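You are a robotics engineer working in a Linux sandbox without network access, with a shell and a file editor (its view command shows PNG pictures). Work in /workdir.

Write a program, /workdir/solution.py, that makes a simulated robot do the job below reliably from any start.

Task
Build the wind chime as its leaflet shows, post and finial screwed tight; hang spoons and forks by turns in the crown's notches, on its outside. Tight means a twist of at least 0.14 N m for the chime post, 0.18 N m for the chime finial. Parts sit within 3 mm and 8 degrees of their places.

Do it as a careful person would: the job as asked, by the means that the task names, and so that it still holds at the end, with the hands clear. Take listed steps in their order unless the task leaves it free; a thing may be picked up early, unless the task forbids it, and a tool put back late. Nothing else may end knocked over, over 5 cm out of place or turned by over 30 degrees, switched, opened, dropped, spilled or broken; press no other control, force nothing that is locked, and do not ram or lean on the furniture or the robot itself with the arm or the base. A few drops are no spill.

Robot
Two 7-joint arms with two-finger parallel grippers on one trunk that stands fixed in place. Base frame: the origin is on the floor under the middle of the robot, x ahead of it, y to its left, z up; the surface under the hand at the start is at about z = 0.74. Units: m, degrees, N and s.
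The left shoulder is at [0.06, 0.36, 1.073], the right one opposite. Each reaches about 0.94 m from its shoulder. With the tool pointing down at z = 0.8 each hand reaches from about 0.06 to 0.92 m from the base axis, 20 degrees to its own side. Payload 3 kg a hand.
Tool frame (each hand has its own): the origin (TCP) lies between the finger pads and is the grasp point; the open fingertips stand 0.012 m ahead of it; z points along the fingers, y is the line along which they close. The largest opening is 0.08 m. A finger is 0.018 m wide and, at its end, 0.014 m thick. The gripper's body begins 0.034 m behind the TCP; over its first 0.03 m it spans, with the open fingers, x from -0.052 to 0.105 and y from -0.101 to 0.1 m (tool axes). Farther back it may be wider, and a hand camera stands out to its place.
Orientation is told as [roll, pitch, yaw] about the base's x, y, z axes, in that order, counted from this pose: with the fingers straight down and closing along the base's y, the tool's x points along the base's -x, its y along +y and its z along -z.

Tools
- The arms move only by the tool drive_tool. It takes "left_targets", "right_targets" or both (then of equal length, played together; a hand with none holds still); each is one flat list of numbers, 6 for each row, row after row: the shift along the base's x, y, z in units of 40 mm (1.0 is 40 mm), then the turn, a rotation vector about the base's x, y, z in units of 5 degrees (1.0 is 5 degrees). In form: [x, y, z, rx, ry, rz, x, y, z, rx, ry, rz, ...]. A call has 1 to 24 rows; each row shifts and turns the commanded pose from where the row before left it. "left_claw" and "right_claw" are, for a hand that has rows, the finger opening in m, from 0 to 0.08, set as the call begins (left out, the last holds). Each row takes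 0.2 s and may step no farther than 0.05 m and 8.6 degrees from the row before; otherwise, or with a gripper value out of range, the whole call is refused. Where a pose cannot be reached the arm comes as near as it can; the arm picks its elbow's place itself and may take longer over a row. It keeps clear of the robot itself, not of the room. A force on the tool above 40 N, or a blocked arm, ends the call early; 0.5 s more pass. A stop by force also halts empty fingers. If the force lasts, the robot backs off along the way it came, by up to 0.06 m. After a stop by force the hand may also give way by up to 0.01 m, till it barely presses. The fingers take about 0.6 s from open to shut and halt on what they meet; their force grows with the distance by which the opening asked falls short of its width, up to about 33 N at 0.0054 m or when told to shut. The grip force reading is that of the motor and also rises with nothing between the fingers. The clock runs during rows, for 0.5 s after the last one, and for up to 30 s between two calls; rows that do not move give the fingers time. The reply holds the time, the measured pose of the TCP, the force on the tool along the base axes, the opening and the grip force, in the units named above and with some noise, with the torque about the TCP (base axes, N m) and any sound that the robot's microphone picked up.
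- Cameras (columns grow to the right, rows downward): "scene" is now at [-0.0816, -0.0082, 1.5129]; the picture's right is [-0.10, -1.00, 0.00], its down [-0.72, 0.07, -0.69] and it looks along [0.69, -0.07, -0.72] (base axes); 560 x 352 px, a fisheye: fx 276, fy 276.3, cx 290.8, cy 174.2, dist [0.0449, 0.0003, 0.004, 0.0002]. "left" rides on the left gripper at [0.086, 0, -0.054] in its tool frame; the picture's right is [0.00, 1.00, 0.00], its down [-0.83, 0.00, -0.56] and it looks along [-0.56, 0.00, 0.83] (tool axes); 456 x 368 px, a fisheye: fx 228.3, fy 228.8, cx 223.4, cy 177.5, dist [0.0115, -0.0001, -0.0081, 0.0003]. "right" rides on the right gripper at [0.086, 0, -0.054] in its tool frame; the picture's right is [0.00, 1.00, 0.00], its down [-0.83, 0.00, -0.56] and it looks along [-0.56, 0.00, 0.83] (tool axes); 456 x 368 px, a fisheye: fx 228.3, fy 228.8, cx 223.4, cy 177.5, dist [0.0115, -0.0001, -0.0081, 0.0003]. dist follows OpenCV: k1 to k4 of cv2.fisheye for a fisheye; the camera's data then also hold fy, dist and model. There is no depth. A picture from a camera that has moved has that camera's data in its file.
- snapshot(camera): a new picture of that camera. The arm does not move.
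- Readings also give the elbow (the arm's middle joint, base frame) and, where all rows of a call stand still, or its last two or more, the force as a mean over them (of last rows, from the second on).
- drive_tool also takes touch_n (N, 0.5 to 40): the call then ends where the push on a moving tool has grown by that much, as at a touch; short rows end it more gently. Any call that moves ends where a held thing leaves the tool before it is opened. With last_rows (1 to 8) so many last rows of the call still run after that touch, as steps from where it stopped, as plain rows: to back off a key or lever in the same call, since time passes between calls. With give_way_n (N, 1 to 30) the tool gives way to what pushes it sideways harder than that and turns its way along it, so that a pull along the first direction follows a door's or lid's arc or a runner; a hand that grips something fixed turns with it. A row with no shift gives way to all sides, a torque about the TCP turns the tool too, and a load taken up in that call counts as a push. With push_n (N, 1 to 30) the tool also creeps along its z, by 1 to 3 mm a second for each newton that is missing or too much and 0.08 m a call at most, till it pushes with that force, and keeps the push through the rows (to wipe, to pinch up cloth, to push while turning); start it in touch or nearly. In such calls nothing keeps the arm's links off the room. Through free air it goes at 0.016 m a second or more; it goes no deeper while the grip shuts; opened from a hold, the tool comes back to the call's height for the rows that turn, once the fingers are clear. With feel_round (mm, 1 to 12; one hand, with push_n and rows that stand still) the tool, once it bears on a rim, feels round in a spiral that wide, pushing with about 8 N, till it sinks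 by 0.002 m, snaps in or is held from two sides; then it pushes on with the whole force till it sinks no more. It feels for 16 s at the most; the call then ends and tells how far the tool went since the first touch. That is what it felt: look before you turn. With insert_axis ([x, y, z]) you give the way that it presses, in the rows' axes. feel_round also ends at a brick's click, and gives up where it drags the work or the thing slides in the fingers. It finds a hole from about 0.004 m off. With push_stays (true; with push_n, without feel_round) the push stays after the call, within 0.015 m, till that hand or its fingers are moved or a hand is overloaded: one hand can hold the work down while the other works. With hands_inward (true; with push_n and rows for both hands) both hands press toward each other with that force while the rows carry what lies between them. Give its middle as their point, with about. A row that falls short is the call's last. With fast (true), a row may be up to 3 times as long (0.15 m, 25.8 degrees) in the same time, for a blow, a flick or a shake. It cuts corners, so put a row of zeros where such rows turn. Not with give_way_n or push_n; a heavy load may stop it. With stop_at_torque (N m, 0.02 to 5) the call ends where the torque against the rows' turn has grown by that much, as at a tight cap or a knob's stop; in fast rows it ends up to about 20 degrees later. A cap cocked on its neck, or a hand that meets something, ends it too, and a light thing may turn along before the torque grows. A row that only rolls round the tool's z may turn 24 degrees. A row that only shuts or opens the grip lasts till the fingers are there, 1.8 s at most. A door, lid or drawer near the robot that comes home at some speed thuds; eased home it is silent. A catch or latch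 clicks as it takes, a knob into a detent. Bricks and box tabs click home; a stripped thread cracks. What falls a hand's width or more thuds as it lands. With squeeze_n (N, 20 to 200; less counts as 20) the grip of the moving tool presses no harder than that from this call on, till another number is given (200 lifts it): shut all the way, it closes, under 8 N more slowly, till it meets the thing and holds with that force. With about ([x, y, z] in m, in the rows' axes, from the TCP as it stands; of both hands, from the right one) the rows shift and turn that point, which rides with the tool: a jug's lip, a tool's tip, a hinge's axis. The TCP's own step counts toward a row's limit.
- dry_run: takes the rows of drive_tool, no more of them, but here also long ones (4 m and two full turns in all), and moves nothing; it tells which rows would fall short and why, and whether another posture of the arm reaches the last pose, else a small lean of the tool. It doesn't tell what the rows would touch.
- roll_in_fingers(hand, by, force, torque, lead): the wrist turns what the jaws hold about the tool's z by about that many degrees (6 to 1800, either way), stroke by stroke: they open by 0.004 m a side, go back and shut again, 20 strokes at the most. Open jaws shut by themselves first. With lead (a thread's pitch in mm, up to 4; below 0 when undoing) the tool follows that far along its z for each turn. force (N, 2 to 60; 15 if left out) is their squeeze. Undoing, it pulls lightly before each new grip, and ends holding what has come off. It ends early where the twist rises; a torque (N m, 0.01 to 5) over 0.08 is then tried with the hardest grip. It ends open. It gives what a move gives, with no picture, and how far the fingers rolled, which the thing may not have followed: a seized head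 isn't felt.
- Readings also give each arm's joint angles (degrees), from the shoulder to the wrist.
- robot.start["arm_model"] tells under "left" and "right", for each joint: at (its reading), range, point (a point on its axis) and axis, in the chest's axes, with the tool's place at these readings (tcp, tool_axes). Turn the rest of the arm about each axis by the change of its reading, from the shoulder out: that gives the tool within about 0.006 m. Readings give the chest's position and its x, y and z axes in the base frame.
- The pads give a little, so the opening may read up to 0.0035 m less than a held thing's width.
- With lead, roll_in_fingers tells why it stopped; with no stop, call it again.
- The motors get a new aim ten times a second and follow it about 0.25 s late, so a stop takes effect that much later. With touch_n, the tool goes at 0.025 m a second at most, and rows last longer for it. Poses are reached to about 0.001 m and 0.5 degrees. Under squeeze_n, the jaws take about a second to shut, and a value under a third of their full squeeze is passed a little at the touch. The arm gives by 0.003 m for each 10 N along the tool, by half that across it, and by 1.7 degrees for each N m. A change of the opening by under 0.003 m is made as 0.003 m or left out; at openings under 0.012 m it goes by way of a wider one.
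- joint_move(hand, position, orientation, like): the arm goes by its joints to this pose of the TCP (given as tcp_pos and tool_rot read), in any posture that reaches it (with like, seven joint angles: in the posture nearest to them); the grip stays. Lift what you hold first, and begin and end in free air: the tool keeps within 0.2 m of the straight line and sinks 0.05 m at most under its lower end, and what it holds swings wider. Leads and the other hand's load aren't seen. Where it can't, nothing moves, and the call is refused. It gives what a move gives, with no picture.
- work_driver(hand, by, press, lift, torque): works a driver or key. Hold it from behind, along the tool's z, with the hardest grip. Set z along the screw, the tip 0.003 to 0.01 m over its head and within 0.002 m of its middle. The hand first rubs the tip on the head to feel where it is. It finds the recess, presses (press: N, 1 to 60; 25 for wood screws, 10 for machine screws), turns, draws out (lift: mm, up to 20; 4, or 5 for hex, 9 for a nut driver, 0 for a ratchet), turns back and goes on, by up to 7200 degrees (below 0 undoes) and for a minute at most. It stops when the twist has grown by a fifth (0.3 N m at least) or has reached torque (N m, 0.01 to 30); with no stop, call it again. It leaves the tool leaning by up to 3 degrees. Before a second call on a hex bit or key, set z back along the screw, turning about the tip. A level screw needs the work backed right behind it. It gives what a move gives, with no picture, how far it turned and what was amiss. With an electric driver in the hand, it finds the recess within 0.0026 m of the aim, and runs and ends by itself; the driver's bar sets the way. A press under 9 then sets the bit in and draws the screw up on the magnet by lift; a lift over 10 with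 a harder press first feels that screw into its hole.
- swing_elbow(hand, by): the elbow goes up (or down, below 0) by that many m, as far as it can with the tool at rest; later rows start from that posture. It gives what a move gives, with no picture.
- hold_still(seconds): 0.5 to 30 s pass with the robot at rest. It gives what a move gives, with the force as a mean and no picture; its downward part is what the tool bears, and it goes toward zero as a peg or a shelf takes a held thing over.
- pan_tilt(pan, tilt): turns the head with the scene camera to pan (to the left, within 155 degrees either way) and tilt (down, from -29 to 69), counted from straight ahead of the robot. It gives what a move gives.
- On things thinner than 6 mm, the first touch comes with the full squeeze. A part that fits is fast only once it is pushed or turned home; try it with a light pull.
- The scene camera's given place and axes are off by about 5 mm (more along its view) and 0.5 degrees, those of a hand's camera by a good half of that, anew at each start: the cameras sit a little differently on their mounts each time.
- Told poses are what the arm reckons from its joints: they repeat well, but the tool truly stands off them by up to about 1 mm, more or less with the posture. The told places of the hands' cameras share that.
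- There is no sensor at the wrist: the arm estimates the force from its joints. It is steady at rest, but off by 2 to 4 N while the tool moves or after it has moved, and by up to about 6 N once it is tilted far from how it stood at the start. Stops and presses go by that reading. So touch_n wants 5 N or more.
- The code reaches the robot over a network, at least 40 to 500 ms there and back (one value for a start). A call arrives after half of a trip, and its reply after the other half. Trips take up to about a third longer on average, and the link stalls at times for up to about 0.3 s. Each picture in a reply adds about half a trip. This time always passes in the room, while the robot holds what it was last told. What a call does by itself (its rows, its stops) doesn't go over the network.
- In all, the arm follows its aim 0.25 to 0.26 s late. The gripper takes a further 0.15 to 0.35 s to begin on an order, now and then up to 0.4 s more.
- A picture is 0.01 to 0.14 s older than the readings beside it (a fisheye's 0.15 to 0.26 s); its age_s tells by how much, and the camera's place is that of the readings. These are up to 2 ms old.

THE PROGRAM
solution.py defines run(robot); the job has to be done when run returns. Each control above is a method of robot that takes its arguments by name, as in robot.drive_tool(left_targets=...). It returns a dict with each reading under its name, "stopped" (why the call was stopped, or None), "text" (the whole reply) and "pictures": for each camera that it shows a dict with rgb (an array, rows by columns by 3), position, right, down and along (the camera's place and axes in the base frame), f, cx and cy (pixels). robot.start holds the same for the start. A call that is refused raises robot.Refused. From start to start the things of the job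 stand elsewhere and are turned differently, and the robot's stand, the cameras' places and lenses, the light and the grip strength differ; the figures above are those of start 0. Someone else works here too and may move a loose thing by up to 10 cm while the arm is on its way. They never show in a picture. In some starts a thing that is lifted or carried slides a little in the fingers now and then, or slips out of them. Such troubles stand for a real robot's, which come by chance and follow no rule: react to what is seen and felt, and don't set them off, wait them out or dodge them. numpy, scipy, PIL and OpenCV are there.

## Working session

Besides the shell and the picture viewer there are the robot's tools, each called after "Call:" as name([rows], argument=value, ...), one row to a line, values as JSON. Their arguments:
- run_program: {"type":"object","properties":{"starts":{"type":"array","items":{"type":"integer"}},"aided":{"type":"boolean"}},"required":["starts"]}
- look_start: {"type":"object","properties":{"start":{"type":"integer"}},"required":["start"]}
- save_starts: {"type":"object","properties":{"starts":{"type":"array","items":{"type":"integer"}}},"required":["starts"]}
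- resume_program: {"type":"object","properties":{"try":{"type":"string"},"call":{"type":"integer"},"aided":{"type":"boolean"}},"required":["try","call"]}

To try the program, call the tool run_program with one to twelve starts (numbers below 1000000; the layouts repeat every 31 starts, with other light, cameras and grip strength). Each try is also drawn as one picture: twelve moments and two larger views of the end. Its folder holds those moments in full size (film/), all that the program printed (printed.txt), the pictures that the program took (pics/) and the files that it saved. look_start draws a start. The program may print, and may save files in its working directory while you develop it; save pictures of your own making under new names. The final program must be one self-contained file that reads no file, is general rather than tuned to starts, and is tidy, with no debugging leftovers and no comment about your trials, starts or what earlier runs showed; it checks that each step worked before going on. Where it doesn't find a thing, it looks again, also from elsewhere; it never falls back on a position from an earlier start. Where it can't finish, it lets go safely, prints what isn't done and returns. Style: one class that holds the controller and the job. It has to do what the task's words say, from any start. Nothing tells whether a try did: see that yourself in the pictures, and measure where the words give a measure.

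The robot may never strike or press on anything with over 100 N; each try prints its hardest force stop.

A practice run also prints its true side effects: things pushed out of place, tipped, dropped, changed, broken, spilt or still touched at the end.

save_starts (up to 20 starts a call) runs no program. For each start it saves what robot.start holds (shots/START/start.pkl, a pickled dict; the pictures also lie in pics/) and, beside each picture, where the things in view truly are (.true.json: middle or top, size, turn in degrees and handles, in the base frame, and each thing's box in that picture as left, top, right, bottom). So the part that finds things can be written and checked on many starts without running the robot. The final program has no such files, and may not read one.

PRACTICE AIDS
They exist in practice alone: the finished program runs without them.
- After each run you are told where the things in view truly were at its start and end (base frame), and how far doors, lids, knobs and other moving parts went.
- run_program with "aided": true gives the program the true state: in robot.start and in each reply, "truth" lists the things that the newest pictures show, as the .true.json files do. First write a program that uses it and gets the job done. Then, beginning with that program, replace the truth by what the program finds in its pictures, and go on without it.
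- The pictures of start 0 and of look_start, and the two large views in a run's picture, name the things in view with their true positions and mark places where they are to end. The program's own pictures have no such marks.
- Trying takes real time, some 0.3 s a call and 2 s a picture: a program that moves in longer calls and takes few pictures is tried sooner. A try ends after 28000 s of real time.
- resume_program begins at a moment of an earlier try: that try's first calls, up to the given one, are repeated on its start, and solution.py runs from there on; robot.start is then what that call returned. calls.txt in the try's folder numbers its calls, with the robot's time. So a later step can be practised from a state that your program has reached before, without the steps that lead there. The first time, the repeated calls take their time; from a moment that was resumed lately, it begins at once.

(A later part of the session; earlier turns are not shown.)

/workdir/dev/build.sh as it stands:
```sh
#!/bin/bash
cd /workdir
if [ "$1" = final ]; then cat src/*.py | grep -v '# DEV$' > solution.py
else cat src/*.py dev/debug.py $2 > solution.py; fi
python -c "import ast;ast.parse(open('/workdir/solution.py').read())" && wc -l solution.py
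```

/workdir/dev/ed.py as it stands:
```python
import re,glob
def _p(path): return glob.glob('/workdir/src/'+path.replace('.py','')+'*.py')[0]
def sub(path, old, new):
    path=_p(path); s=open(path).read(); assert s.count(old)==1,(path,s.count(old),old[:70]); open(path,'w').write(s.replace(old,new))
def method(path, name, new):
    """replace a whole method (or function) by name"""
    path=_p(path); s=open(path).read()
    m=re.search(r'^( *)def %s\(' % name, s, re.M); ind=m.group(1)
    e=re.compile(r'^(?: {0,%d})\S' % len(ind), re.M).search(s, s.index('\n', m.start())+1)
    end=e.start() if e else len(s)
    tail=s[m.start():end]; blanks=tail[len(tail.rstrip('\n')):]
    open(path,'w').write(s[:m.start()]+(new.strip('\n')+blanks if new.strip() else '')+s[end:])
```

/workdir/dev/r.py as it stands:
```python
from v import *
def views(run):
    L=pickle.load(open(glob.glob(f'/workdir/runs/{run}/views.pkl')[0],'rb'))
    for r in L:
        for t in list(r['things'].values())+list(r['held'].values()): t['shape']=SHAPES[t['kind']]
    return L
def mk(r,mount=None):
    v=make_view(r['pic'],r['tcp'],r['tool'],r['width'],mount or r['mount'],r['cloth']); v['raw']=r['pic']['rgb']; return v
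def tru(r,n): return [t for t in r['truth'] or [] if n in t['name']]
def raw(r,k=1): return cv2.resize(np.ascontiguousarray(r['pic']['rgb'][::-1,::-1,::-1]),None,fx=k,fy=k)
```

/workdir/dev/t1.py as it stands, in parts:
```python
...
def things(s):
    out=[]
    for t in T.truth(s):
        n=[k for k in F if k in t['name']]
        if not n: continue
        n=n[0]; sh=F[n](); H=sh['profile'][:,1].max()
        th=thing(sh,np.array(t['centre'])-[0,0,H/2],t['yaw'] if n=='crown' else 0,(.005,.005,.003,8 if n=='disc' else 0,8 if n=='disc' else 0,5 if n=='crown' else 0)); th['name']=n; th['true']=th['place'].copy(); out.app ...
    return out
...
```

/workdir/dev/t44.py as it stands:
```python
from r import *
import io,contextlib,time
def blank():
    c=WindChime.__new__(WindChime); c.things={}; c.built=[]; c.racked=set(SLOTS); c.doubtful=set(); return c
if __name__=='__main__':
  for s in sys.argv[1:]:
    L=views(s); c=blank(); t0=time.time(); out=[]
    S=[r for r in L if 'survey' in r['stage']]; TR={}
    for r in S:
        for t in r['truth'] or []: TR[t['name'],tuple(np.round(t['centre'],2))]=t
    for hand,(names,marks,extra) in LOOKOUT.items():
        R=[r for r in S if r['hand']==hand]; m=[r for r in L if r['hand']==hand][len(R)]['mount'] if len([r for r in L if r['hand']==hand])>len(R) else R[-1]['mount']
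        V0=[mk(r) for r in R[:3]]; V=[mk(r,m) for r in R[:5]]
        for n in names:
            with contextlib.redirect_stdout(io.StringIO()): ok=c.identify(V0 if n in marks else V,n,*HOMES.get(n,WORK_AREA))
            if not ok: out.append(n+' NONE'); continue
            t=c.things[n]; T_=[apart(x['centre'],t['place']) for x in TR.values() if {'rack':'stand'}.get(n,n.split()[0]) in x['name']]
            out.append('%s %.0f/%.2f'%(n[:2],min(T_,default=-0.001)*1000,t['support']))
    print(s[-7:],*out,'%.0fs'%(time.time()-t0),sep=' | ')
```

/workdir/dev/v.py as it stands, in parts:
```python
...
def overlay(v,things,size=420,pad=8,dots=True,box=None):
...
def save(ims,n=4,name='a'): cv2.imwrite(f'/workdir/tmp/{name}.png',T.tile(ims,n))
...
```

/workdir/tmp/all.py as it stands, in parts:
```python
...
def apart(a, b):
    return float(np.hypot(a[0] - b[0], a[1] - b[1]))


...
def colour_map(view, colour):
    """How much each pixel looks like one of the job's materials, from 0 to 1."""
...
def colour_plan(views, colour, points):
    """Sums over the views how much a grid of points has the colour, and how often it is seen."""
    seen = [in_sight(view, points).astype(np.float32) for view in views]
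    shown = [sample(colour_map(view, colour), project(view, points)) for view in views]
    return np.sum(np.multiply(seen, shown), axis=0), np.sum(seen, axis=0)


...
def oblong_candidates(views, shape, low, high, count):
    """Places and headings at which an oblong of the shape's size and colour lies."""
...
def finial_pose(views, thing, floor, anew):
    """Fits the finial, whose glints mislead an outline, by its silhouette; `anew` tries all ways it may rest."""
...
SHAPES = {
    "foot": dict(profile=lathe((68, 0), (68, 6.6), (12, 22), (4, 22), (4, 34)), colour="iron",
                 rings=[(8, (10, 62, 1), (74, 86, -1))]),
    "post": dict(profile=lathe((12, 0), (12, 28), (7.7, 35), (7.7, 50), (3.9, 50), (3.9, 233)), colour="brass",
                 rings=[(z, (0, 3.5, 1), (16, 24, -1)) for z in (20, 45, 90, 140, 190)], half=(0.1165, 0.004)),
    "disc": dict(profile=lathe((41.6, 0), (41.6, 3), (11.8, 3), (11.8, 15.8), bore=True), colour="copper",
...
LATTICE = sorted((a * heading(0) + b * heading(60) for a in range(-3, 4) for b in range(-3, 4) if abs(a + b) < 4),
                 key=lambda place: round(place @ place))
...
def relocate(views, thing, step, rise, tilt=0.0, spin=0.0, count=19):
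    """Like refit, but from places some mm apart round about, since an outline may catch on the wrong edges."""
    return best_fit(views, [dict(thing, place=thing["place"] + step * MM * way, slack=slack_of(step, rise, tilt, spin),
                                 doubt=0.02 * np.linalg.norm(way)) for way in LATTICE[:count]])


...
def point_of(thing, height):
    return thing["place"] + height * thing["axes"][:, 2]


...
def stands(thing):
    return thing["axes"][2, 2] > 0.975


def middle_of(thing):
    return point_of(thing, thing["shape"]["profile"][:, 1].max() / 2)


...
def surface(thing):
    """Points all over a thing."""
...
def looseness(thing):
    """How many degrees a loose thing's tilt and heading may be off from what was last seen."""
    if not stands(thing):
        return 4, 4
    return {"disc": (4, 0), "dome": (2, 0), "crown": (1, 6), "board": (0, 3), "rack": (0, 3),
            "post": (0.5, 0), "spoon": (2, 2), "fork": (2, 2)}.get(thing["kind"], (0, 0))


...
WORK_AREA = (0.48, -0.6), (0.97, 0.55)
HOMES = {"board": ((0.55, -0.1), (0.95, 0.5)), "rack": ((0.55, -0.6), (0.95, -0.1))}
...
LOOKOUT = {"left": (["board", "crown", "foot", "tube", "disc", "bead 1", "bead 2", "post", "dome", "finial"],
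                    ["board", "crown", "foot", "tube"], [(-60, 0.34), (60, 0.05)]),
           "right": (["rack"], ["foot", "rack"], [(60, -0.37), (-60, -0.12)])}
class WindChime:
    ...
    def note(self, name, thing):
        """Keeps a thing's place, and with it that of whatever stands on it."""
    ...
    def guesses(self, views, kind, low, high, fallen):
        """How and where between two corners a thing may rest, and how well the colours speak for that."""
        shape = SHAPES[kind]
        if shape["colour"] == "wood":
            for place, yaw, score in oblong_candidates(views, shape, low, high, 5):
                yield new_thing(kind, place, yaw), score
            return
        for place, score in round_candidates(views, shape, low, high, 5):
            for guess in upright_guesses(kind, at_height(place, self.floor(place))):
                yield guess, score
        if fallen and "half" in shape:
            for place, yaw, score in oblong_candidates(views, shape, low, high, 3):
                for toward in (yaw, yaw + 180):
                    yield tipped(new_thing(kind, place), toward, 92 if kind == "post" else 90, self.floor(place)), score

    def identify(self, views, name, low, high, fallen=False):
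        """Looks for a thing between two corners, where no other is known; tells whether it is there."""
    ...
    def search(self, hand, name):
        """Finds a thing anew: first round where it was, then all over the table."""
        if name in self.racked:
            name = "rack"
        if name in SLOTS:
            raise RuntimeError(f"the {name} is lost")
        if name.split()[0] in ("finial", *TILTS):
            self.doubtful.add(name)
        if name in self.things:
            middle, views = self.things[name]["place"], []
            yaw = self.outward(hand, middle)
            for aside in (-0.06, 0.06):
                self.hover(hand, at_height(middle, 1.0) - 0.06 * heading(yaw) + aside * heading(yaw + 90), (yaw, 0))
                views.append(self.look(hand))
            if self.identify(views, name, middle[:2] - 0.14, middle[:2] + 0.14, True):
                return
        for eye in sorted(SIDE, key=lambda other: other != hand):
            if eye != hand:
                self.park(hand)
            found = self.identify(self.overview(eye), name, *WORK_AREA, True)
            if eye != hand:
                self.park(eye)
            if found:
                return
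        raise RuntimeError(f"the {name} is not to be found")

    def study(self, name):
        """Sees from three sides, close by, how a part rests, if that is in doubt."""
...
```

```bash
cd /workdir/dev; cat > t46.py <<'E'
from t44 import *
import collections
B=collections.defaultdict(list); F=collections.defaultdict(list)
for s in sys.argv[1:]:
    L=views(s); c=blank(); S=[r for r in L if 'survey' in r['stage']]
    for hand,(names,marks,extra) in LOOKOUT.items():
        R=[r for r in S if r['hand']==hand]; m=[r for r in L if r['hand']==hand][len(R)]['mount'] if len([r for r in L if r['hand']==hand])>len(R) else R[-1]['mount']
        V=[mk(r,m) for r in R[:3]]
        for n in names:
            with contextlib.redirect_stdout(io.StringIO()): c.identify(V,n,*HOMES.get(n,WORK_AREA))
        for n in names:
            if n not in c.things: continue
            o=io.StringIO(); p=c.things[n]['place']
            with contextlib.redirect_stdout(o): c.identify(V,n,*HOMES.get(n,WORK_AREA),True)
            good,bad=[(0,0,0)],[(0,0,0)]
            for l in o.getvalue().strip().split('\n'):
                a=l.replace('[','|').replace(']','|').split('|'); pl=np.array(a[1].split(),float); sc,su=map(float,a[2].split()); up=float(a[3].split()[2])
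                (good if apart(pl,p)<0.03 and (up>0.9 or n=='finial') else bad).append((round(su+0.5*sc,2),sc,su))
            B[n[:4]].append(max(good)); F[n[:4]].append(max(bad))
for k in B: print(k,'true',sorted(B[k])[:2],'false',sorted(F[k])[-2:])
E
(python t46.py 030_start{14,15,16,17,18,19} > ../tmp/x1 2>&1 & python t46.py 030_start{20,21,22,23,24,25} > ../tmp/x2 2>&1; wait); cat ../tmp/x1 ../tmp/x2 | cut -c1-160
```

```text
boar true [(0.84, 0.25, 0.72), (0.92, 0.52, 0.66)] false [(0.57, 0.32, 0.41), (0.6, 0.32, 0.44)]
crow true [(1.12, 1.01, 0.62), (1.16, 0.87, 0.72)] false [(0.52, 0.36, 0.34), (0.58, 0.34, 0.41)]
foot true [(1.12, 0.87, 0.69), (1.19, 0.86, 0.76)] false [(0.48, 0.27, 0.35), (0.56, 0.31, 0.41)]
tube true [(0.97, 0.71, 0.62), (1.04, 0.7, 0.69)] false [(0.86, 0.66, 0.53), (0.91, 0.6, 0.61)]
disc true [(1.09, 0.82, 0.68), (1.09, 0.91, 0.64)] false [(0.5, 0.2, 0.4), (0.56, 0.18, 0.47)]
bead true [(0.94, 0.77, 0.55), (0.96, 0.8, 0.56)] false [(0, 0, 0), (0, 0, 0)]
post true [(0.72, 0.24, 0.6), (0.76, 0.23, 0.64)] false [(0.7, 0.43, 0.49), (0.77, 0.39, 0.58)]
dome true [(0.91, 0.78, 0.52), (1.0, 0.67, 0.66)] false [(0.71, 0.29, 0.57), (0.78, 0.56, 0.5)]
fini true [(0.66, 0.71, 0.3), (0.69, 0.68, 0.35)] false [(0.32, 0.24, 0.2), (0.34, 0.51, 0.09)]
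rack true [(0.74, 0.45, 0.52), (0.78, 0.52, 0.52)] false [(0.44, 0.24, 0.32), (0.46, 0.26, 0.33)]
boar true [(0.99, 0.66, 0.66), (0.99, 0.69, 0.65)] false [(0.59, 0.31, 0.44), (0.62, 0.33, 0.46)]
crow true [(1.17, 1.02, 0.66), (1.17, 1.03, 0.65)] false [(0.55, 0.35, 0.38), (0.56, 0.38, 0.37)]
foot true [(1.14, 0.8, 0.74), (1.16, 0.81, 0.75)] false [(0.5, 0.3, 0.35), (0.58, 0.3, 0.43)]
tube true [(1.03, 0.72, 0.67), (1.04, 0.72, 0.68)] false [(0.85, 0.61, 0.55), (0.89, 0.59, 0.59)]
disc true [(1.02, 0.67, 0.68), (1.08, 0.9, 0.63)] false [(0.55, 0.17, 0.46), (0.59, 0.2, 0.49)]
bead true [(0.98, 0.71, 0.63), (1.0, 0.91, 0.54)] false [(0, 0, 0), (0, 0, 0)]
post true [(0.77, 0.3, 0.62), (0.79, 0.33, 0.62)] false [(0.66, 0.36, 0.48), (0.73, 0.53, 0.46)]
dome true [(0.93, 0.72, 0.57), (0.94, 0.78, 0.55)] false [(0.74, 0.47, 0.51), (0.76, 0.47, 0.52)]
fini true [(0.67, 0.65, 0.34), (0.7, 0.65, 0.37)] false [(0.34, 0.25, 0.22), (0.35, 0.26, 0.22)]
rack true [(0.77, 0.58, 0.48), (0.78, 0.55, 0.5)] false [(0.44, 0.29, 0.3), (0.46, 0.32, 0.3)]
```

```bash
cd /workdir/dev; cat > p14.py <<'E'
from ed import *
method('e_robot','identify','''
    def identify(self, views, name, low, high, fallen=False, least=0.55):
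        """Looks for a thing between two corners, where no other is known; tells whether it is there."""
        kind, best = name.split()[0], (least, None)
        others = [thing for other, thing in self.things.items() if other != name and "rings" in thing["shape"]
                  and (not fallen or other == "foot" or thing["shape"]["colour"] == SHAPES[kind]["colour"])]
        for guess, score in self.guesses(views, kind, low, high, fallen):
            if any(apart(surface(guess).mean(0), thing["place"]) < radius_of(thing) + 0.008 for thing in others):
                continue
            if kind == "finial":
                thing = finial_pose(views, guess, guess["place"][2], True)
            else:
                thing = relocate(views, guess, 5, 1.5, *looseness(guess), count=7 if "wires" in guess["shape"] else 19)
            if kind in ("post", "tube"):
                axis = np.linspace(point_of(thing, 0.01), point_of(thing, 2 * thing["shape"]["half"][0] - 0.01), 20)
                total, seen = colour_plan(views, thing["shape"]["colour"], axis[None])
                score = total.sum() / (seen.sum() + 5)
            merit = thing["support"] + 0.5 * score
            print("   cand", name, guess["place"].round(3), round(float(score), 2), round(thing["support"], 2), thing["axes"][:, 2].round(2))  # DEV
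            if merit > best[0]:
                best = merit, thing
        if best[1]:
            self.note(name, best[1])
        return best[1] is not None
''')
sub('e_robot','''            if self.identify(views, name, middle[:2] - 0.14, middle[:2] + 0.14, True):''',
'''            least = 0.6 if name in ("finial", "rack", "board") else 0.8
            if self.identify(views, name, middle[:2] - 0.14, middle[:2] + 0.14, True, least):''')
sub('d_room','''def middle_of(thing):''','''def radius_of(thing):
    return np.linalg.norm((surface(thing) - thing["place"]) @ thing["axes"][:, :2], axis=1).max()


def middle_of(thing):''')
E
python p14.py; (python t46.py 030_start{14,15,16,17,18,19} > ../tmp/x1 2>&1 & python t46.py 030_start{20,21,22,23,24,25} > ../tmp/x2 2>&1; wait); cat ../tmp/x1 ../tmp/x2 | grep -v '^bo\|^ra\|^cr\|^fo' | cut -c1-160
```

```text
tube true [(1.06, 0.89, 0.62), (1.12, 0.8, 0.72)] false [(0, 0, 0), (1.01, 0.8, 0.61)]
disc true [(1.09, 0.82, 0.68), (1.09, 0.91, 0.64)] false [(0.48, 0.17, 0.39), (0.5, 0.2, 0.4)]
bead true [(0.94, 0.77, 0.55), (0.96, 0.8, 0.56)] false [(0, 0, 0), (0, 0, 0)]
post true [(0.73, 0.26, 0.6), (0.8, 0.27, 0.66)] false [(0.74, 0.5, 0.49), (0.9, 0.65, 0.57)]
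dome true [(0.91, 0.78, 0.52), (1.0, 0.67, 0.66)] false [(0.71, 0.29, 0.57), (0.78, 0.56, 0.5)]
fini true [(0.66, 0.71, 0.3), (0.69, 0.68, 0.35)] false [(0.32, 0.24, 0.2), (0.34, 0.51, 0.09)]
tube true [(1.12, 0.89, 0.68), (1.12, 0.91, 0.67)] false [(0, 0, 0), (0, 0, 0)]
disc true [(1.02, 0.67, 0.68), (1.08, 0.9, 0.63)] false [(0.46, 0.22, 0.35), (0.49, 0.18, 0.4)]
bead true [(0.98, 0.71, 0.63), (1.0, 0.91, 0.54)] false [(0, 0, 0), (0, 0, 0)]
post true [(0.85, 0.47, 0.62), (0.9, 0.56, 0.62)] false [(0.68, 0.39, 0.48), (0.84, 0.66, 0.51)]
dome true [(0.93, 0.72, 0.57), (0.94, 0.78, 0.55)] false [(0.74, 0.47, 0.51), (0.76, 0.47, 0.52)]
fini true [(0.67, 0.65, 0.34), (0.7, 0.65, 0.37)] false [(0.34, 0.25, 0.22), (0.35, 0.26, 0.22)]
```

```bash
cd /workdir/dev; cat > t47.py <<'E'
from t44 import *
ims=[]
for s in '14 15 16 17 18 19'.split():
    L=views('030_start'+s); c=blank(); R=[r for r in L if 'survey' in r['stage'] and r['hand']=='left']; nx=[r for r in L if r['hand']=='left'][len(R)]; c.things=dict(nx['things']); V=[mk(r,nx['mount']) for r in R[:3]]
    for n in ('post','tube'):
        o=io.StringIO(); keep=c.things[n]
        with contextlib.redirect_stdout(o): c.identify(V,n,*WORK_AREA,True)
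        c.things[n]=keep
        for l in o.getvalue().strip().split('\n'):
            a=l.replace('[','|').replace(']','|').split('|'); sc,su=map(float,a[2].split())
            if su+sc/2>0.72: print(s,l[7:],keep['place'].round(3))
    if s in ('14','15','17'):
        v=V[0]; ims.append(overlay(v,[c.things['post']],330,dots=False,pad=20)); v2=dict(v,raw=np.repeat((colour_map(v,'brass')*255).astype(np.uint8)[...,None],3,2)); ims.append(overlay(v2,[c.things['post']],330,dots=False,pad=20))
save(ims,3)
E
python t47.py | head -40
```

```text
14 st [0.902 0.323 0.748] 0.27 0.64 [-0. -0.  1.] [0.89  0.325 0.747]
14  post [0.881 0.323 0.748] 0.27 0.66 [-0.01 -0.    1.  ] [0.89  0.325 0.747]
14 be [0.821 0.326 0.748] 0.89 0.69 [0. 0. 1.] [0.82  0.325 0.748]
15 st [0.845 0.308 0.748] 0.26 0.6 [ 0. -0.  1.] [0.842 0.309 0.748]
15 be [0.773 0.308 0.748] 0.89 0.62 [0. 0. 1.] [0.772 0.308 0.748]
16 st [0.842 0.266 0.748] 0.83 0.68 [-0.    0.01  1.  ] [0.847 0.266 0.748]
16  post [ 0.887 -0.478  0.753] 0.53 0.46 [ 0.6 -0.8 -0. ] [0.847 0.266 0.748]
16  post [ 1.033 -0.658  0.753] 0.5 0.49 [-0.63  0.78 -0.04] [0.847 0.266 0.748]
16 be [0.779 0.266 0.748] 0.9 0.74 [0. 0. 1.] [0.777 0.266 0.748]
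17 st [0.842 0.215 0.748] 0.74 0.62 [-0.01  0.    1.  ] [0.845 0.214 0.747]
17 be [0.773 0.212 0.748] 0.92 0.7 [0. 0. 1.] [0.775 0.214 0.748]
18 st [0.836 0.362 0.748] 0.68 0.68 [-0.01 -0.    1.  ] [0.844 0.366 0.748]
18  post [0.953 0.374 0.74 ] 0.63 0.47 [-0.    0.01  1.  ] [0.844 0.366 0.748]
18  post [ 1.046 -0.607  0.753] 0.55 0.49 [-0.67  0.74 -0.01] [0.844 0.366 0.748]
18  post [ 1.016 -0.694  0.753] 0.65 0.57 [-0.61  0.8  -0.01] [0.844 0.366 0.748]
18  post [0.828 0.36  0.753] 0.51 0.49 [ 1.    0.09 -0.03] [0.844 0.366 0.748]
18 be [0.77  0.362 0.748] 0.8 0.72 [0. 0. 1.] [0.774 0.365 0.748]
18  tube [0.765 0.364 0.756] 0.8 0.61 [0.99 0.13 0.08] [0.774 0.365 0.748]
18  tube [0.835 0.372 0.756] 0.74 0.54 [-0.99 -0.09 -0.06] [0.774 0.365 0.748]
19 st [0.89  0.266 0.748] 0.74 0.63 [-0.01  0.    1.  ] [0.894 0.266 0.748]
19 be [0.83  0.266 0.748] 0.9 0.73 [0. 0. 1.] [0.825 0.266 0.748]
```

View /workdir/tmp/a.png

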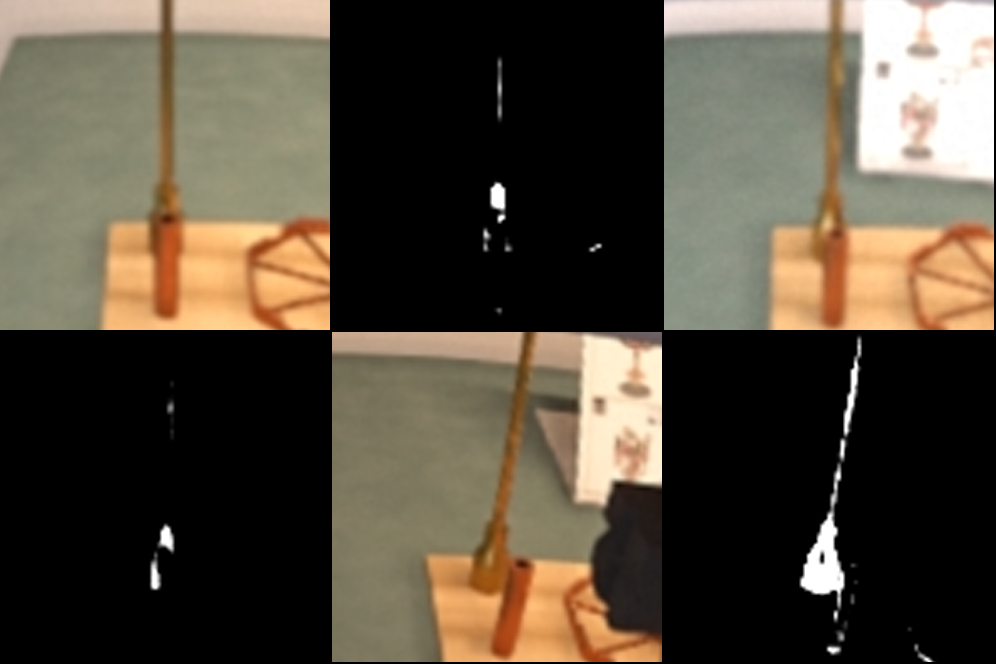

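```bash
cd /workdir/dev; cat > p15.py <<'E'
from ed import *
sub('e_robot','''oblong_candidates(views, shape, low, high, 3):''','''oblong_candidates(views, shape, np.maximum(low, (0, -0.3)), high, 3):''')
sub('e_robot','''score = total.sum() / (seen.sum() + 5)''','''score = total.sum() / (seen.sum() + 5) - 0.3 * (not stands(thing))''')
sub('e_robot','''("finial", "rack", "board") else 0.8''','''("finial", "post", "rack", "board") else 0.8''')
E
python p15.py; python mock.py -kTrouble 3 14 | cut -c1-200; ./build.sh dev
```

```text
3 t1306 n457 cpu5  
14 t1275 n455 cpu13  
1813 solution.py
```

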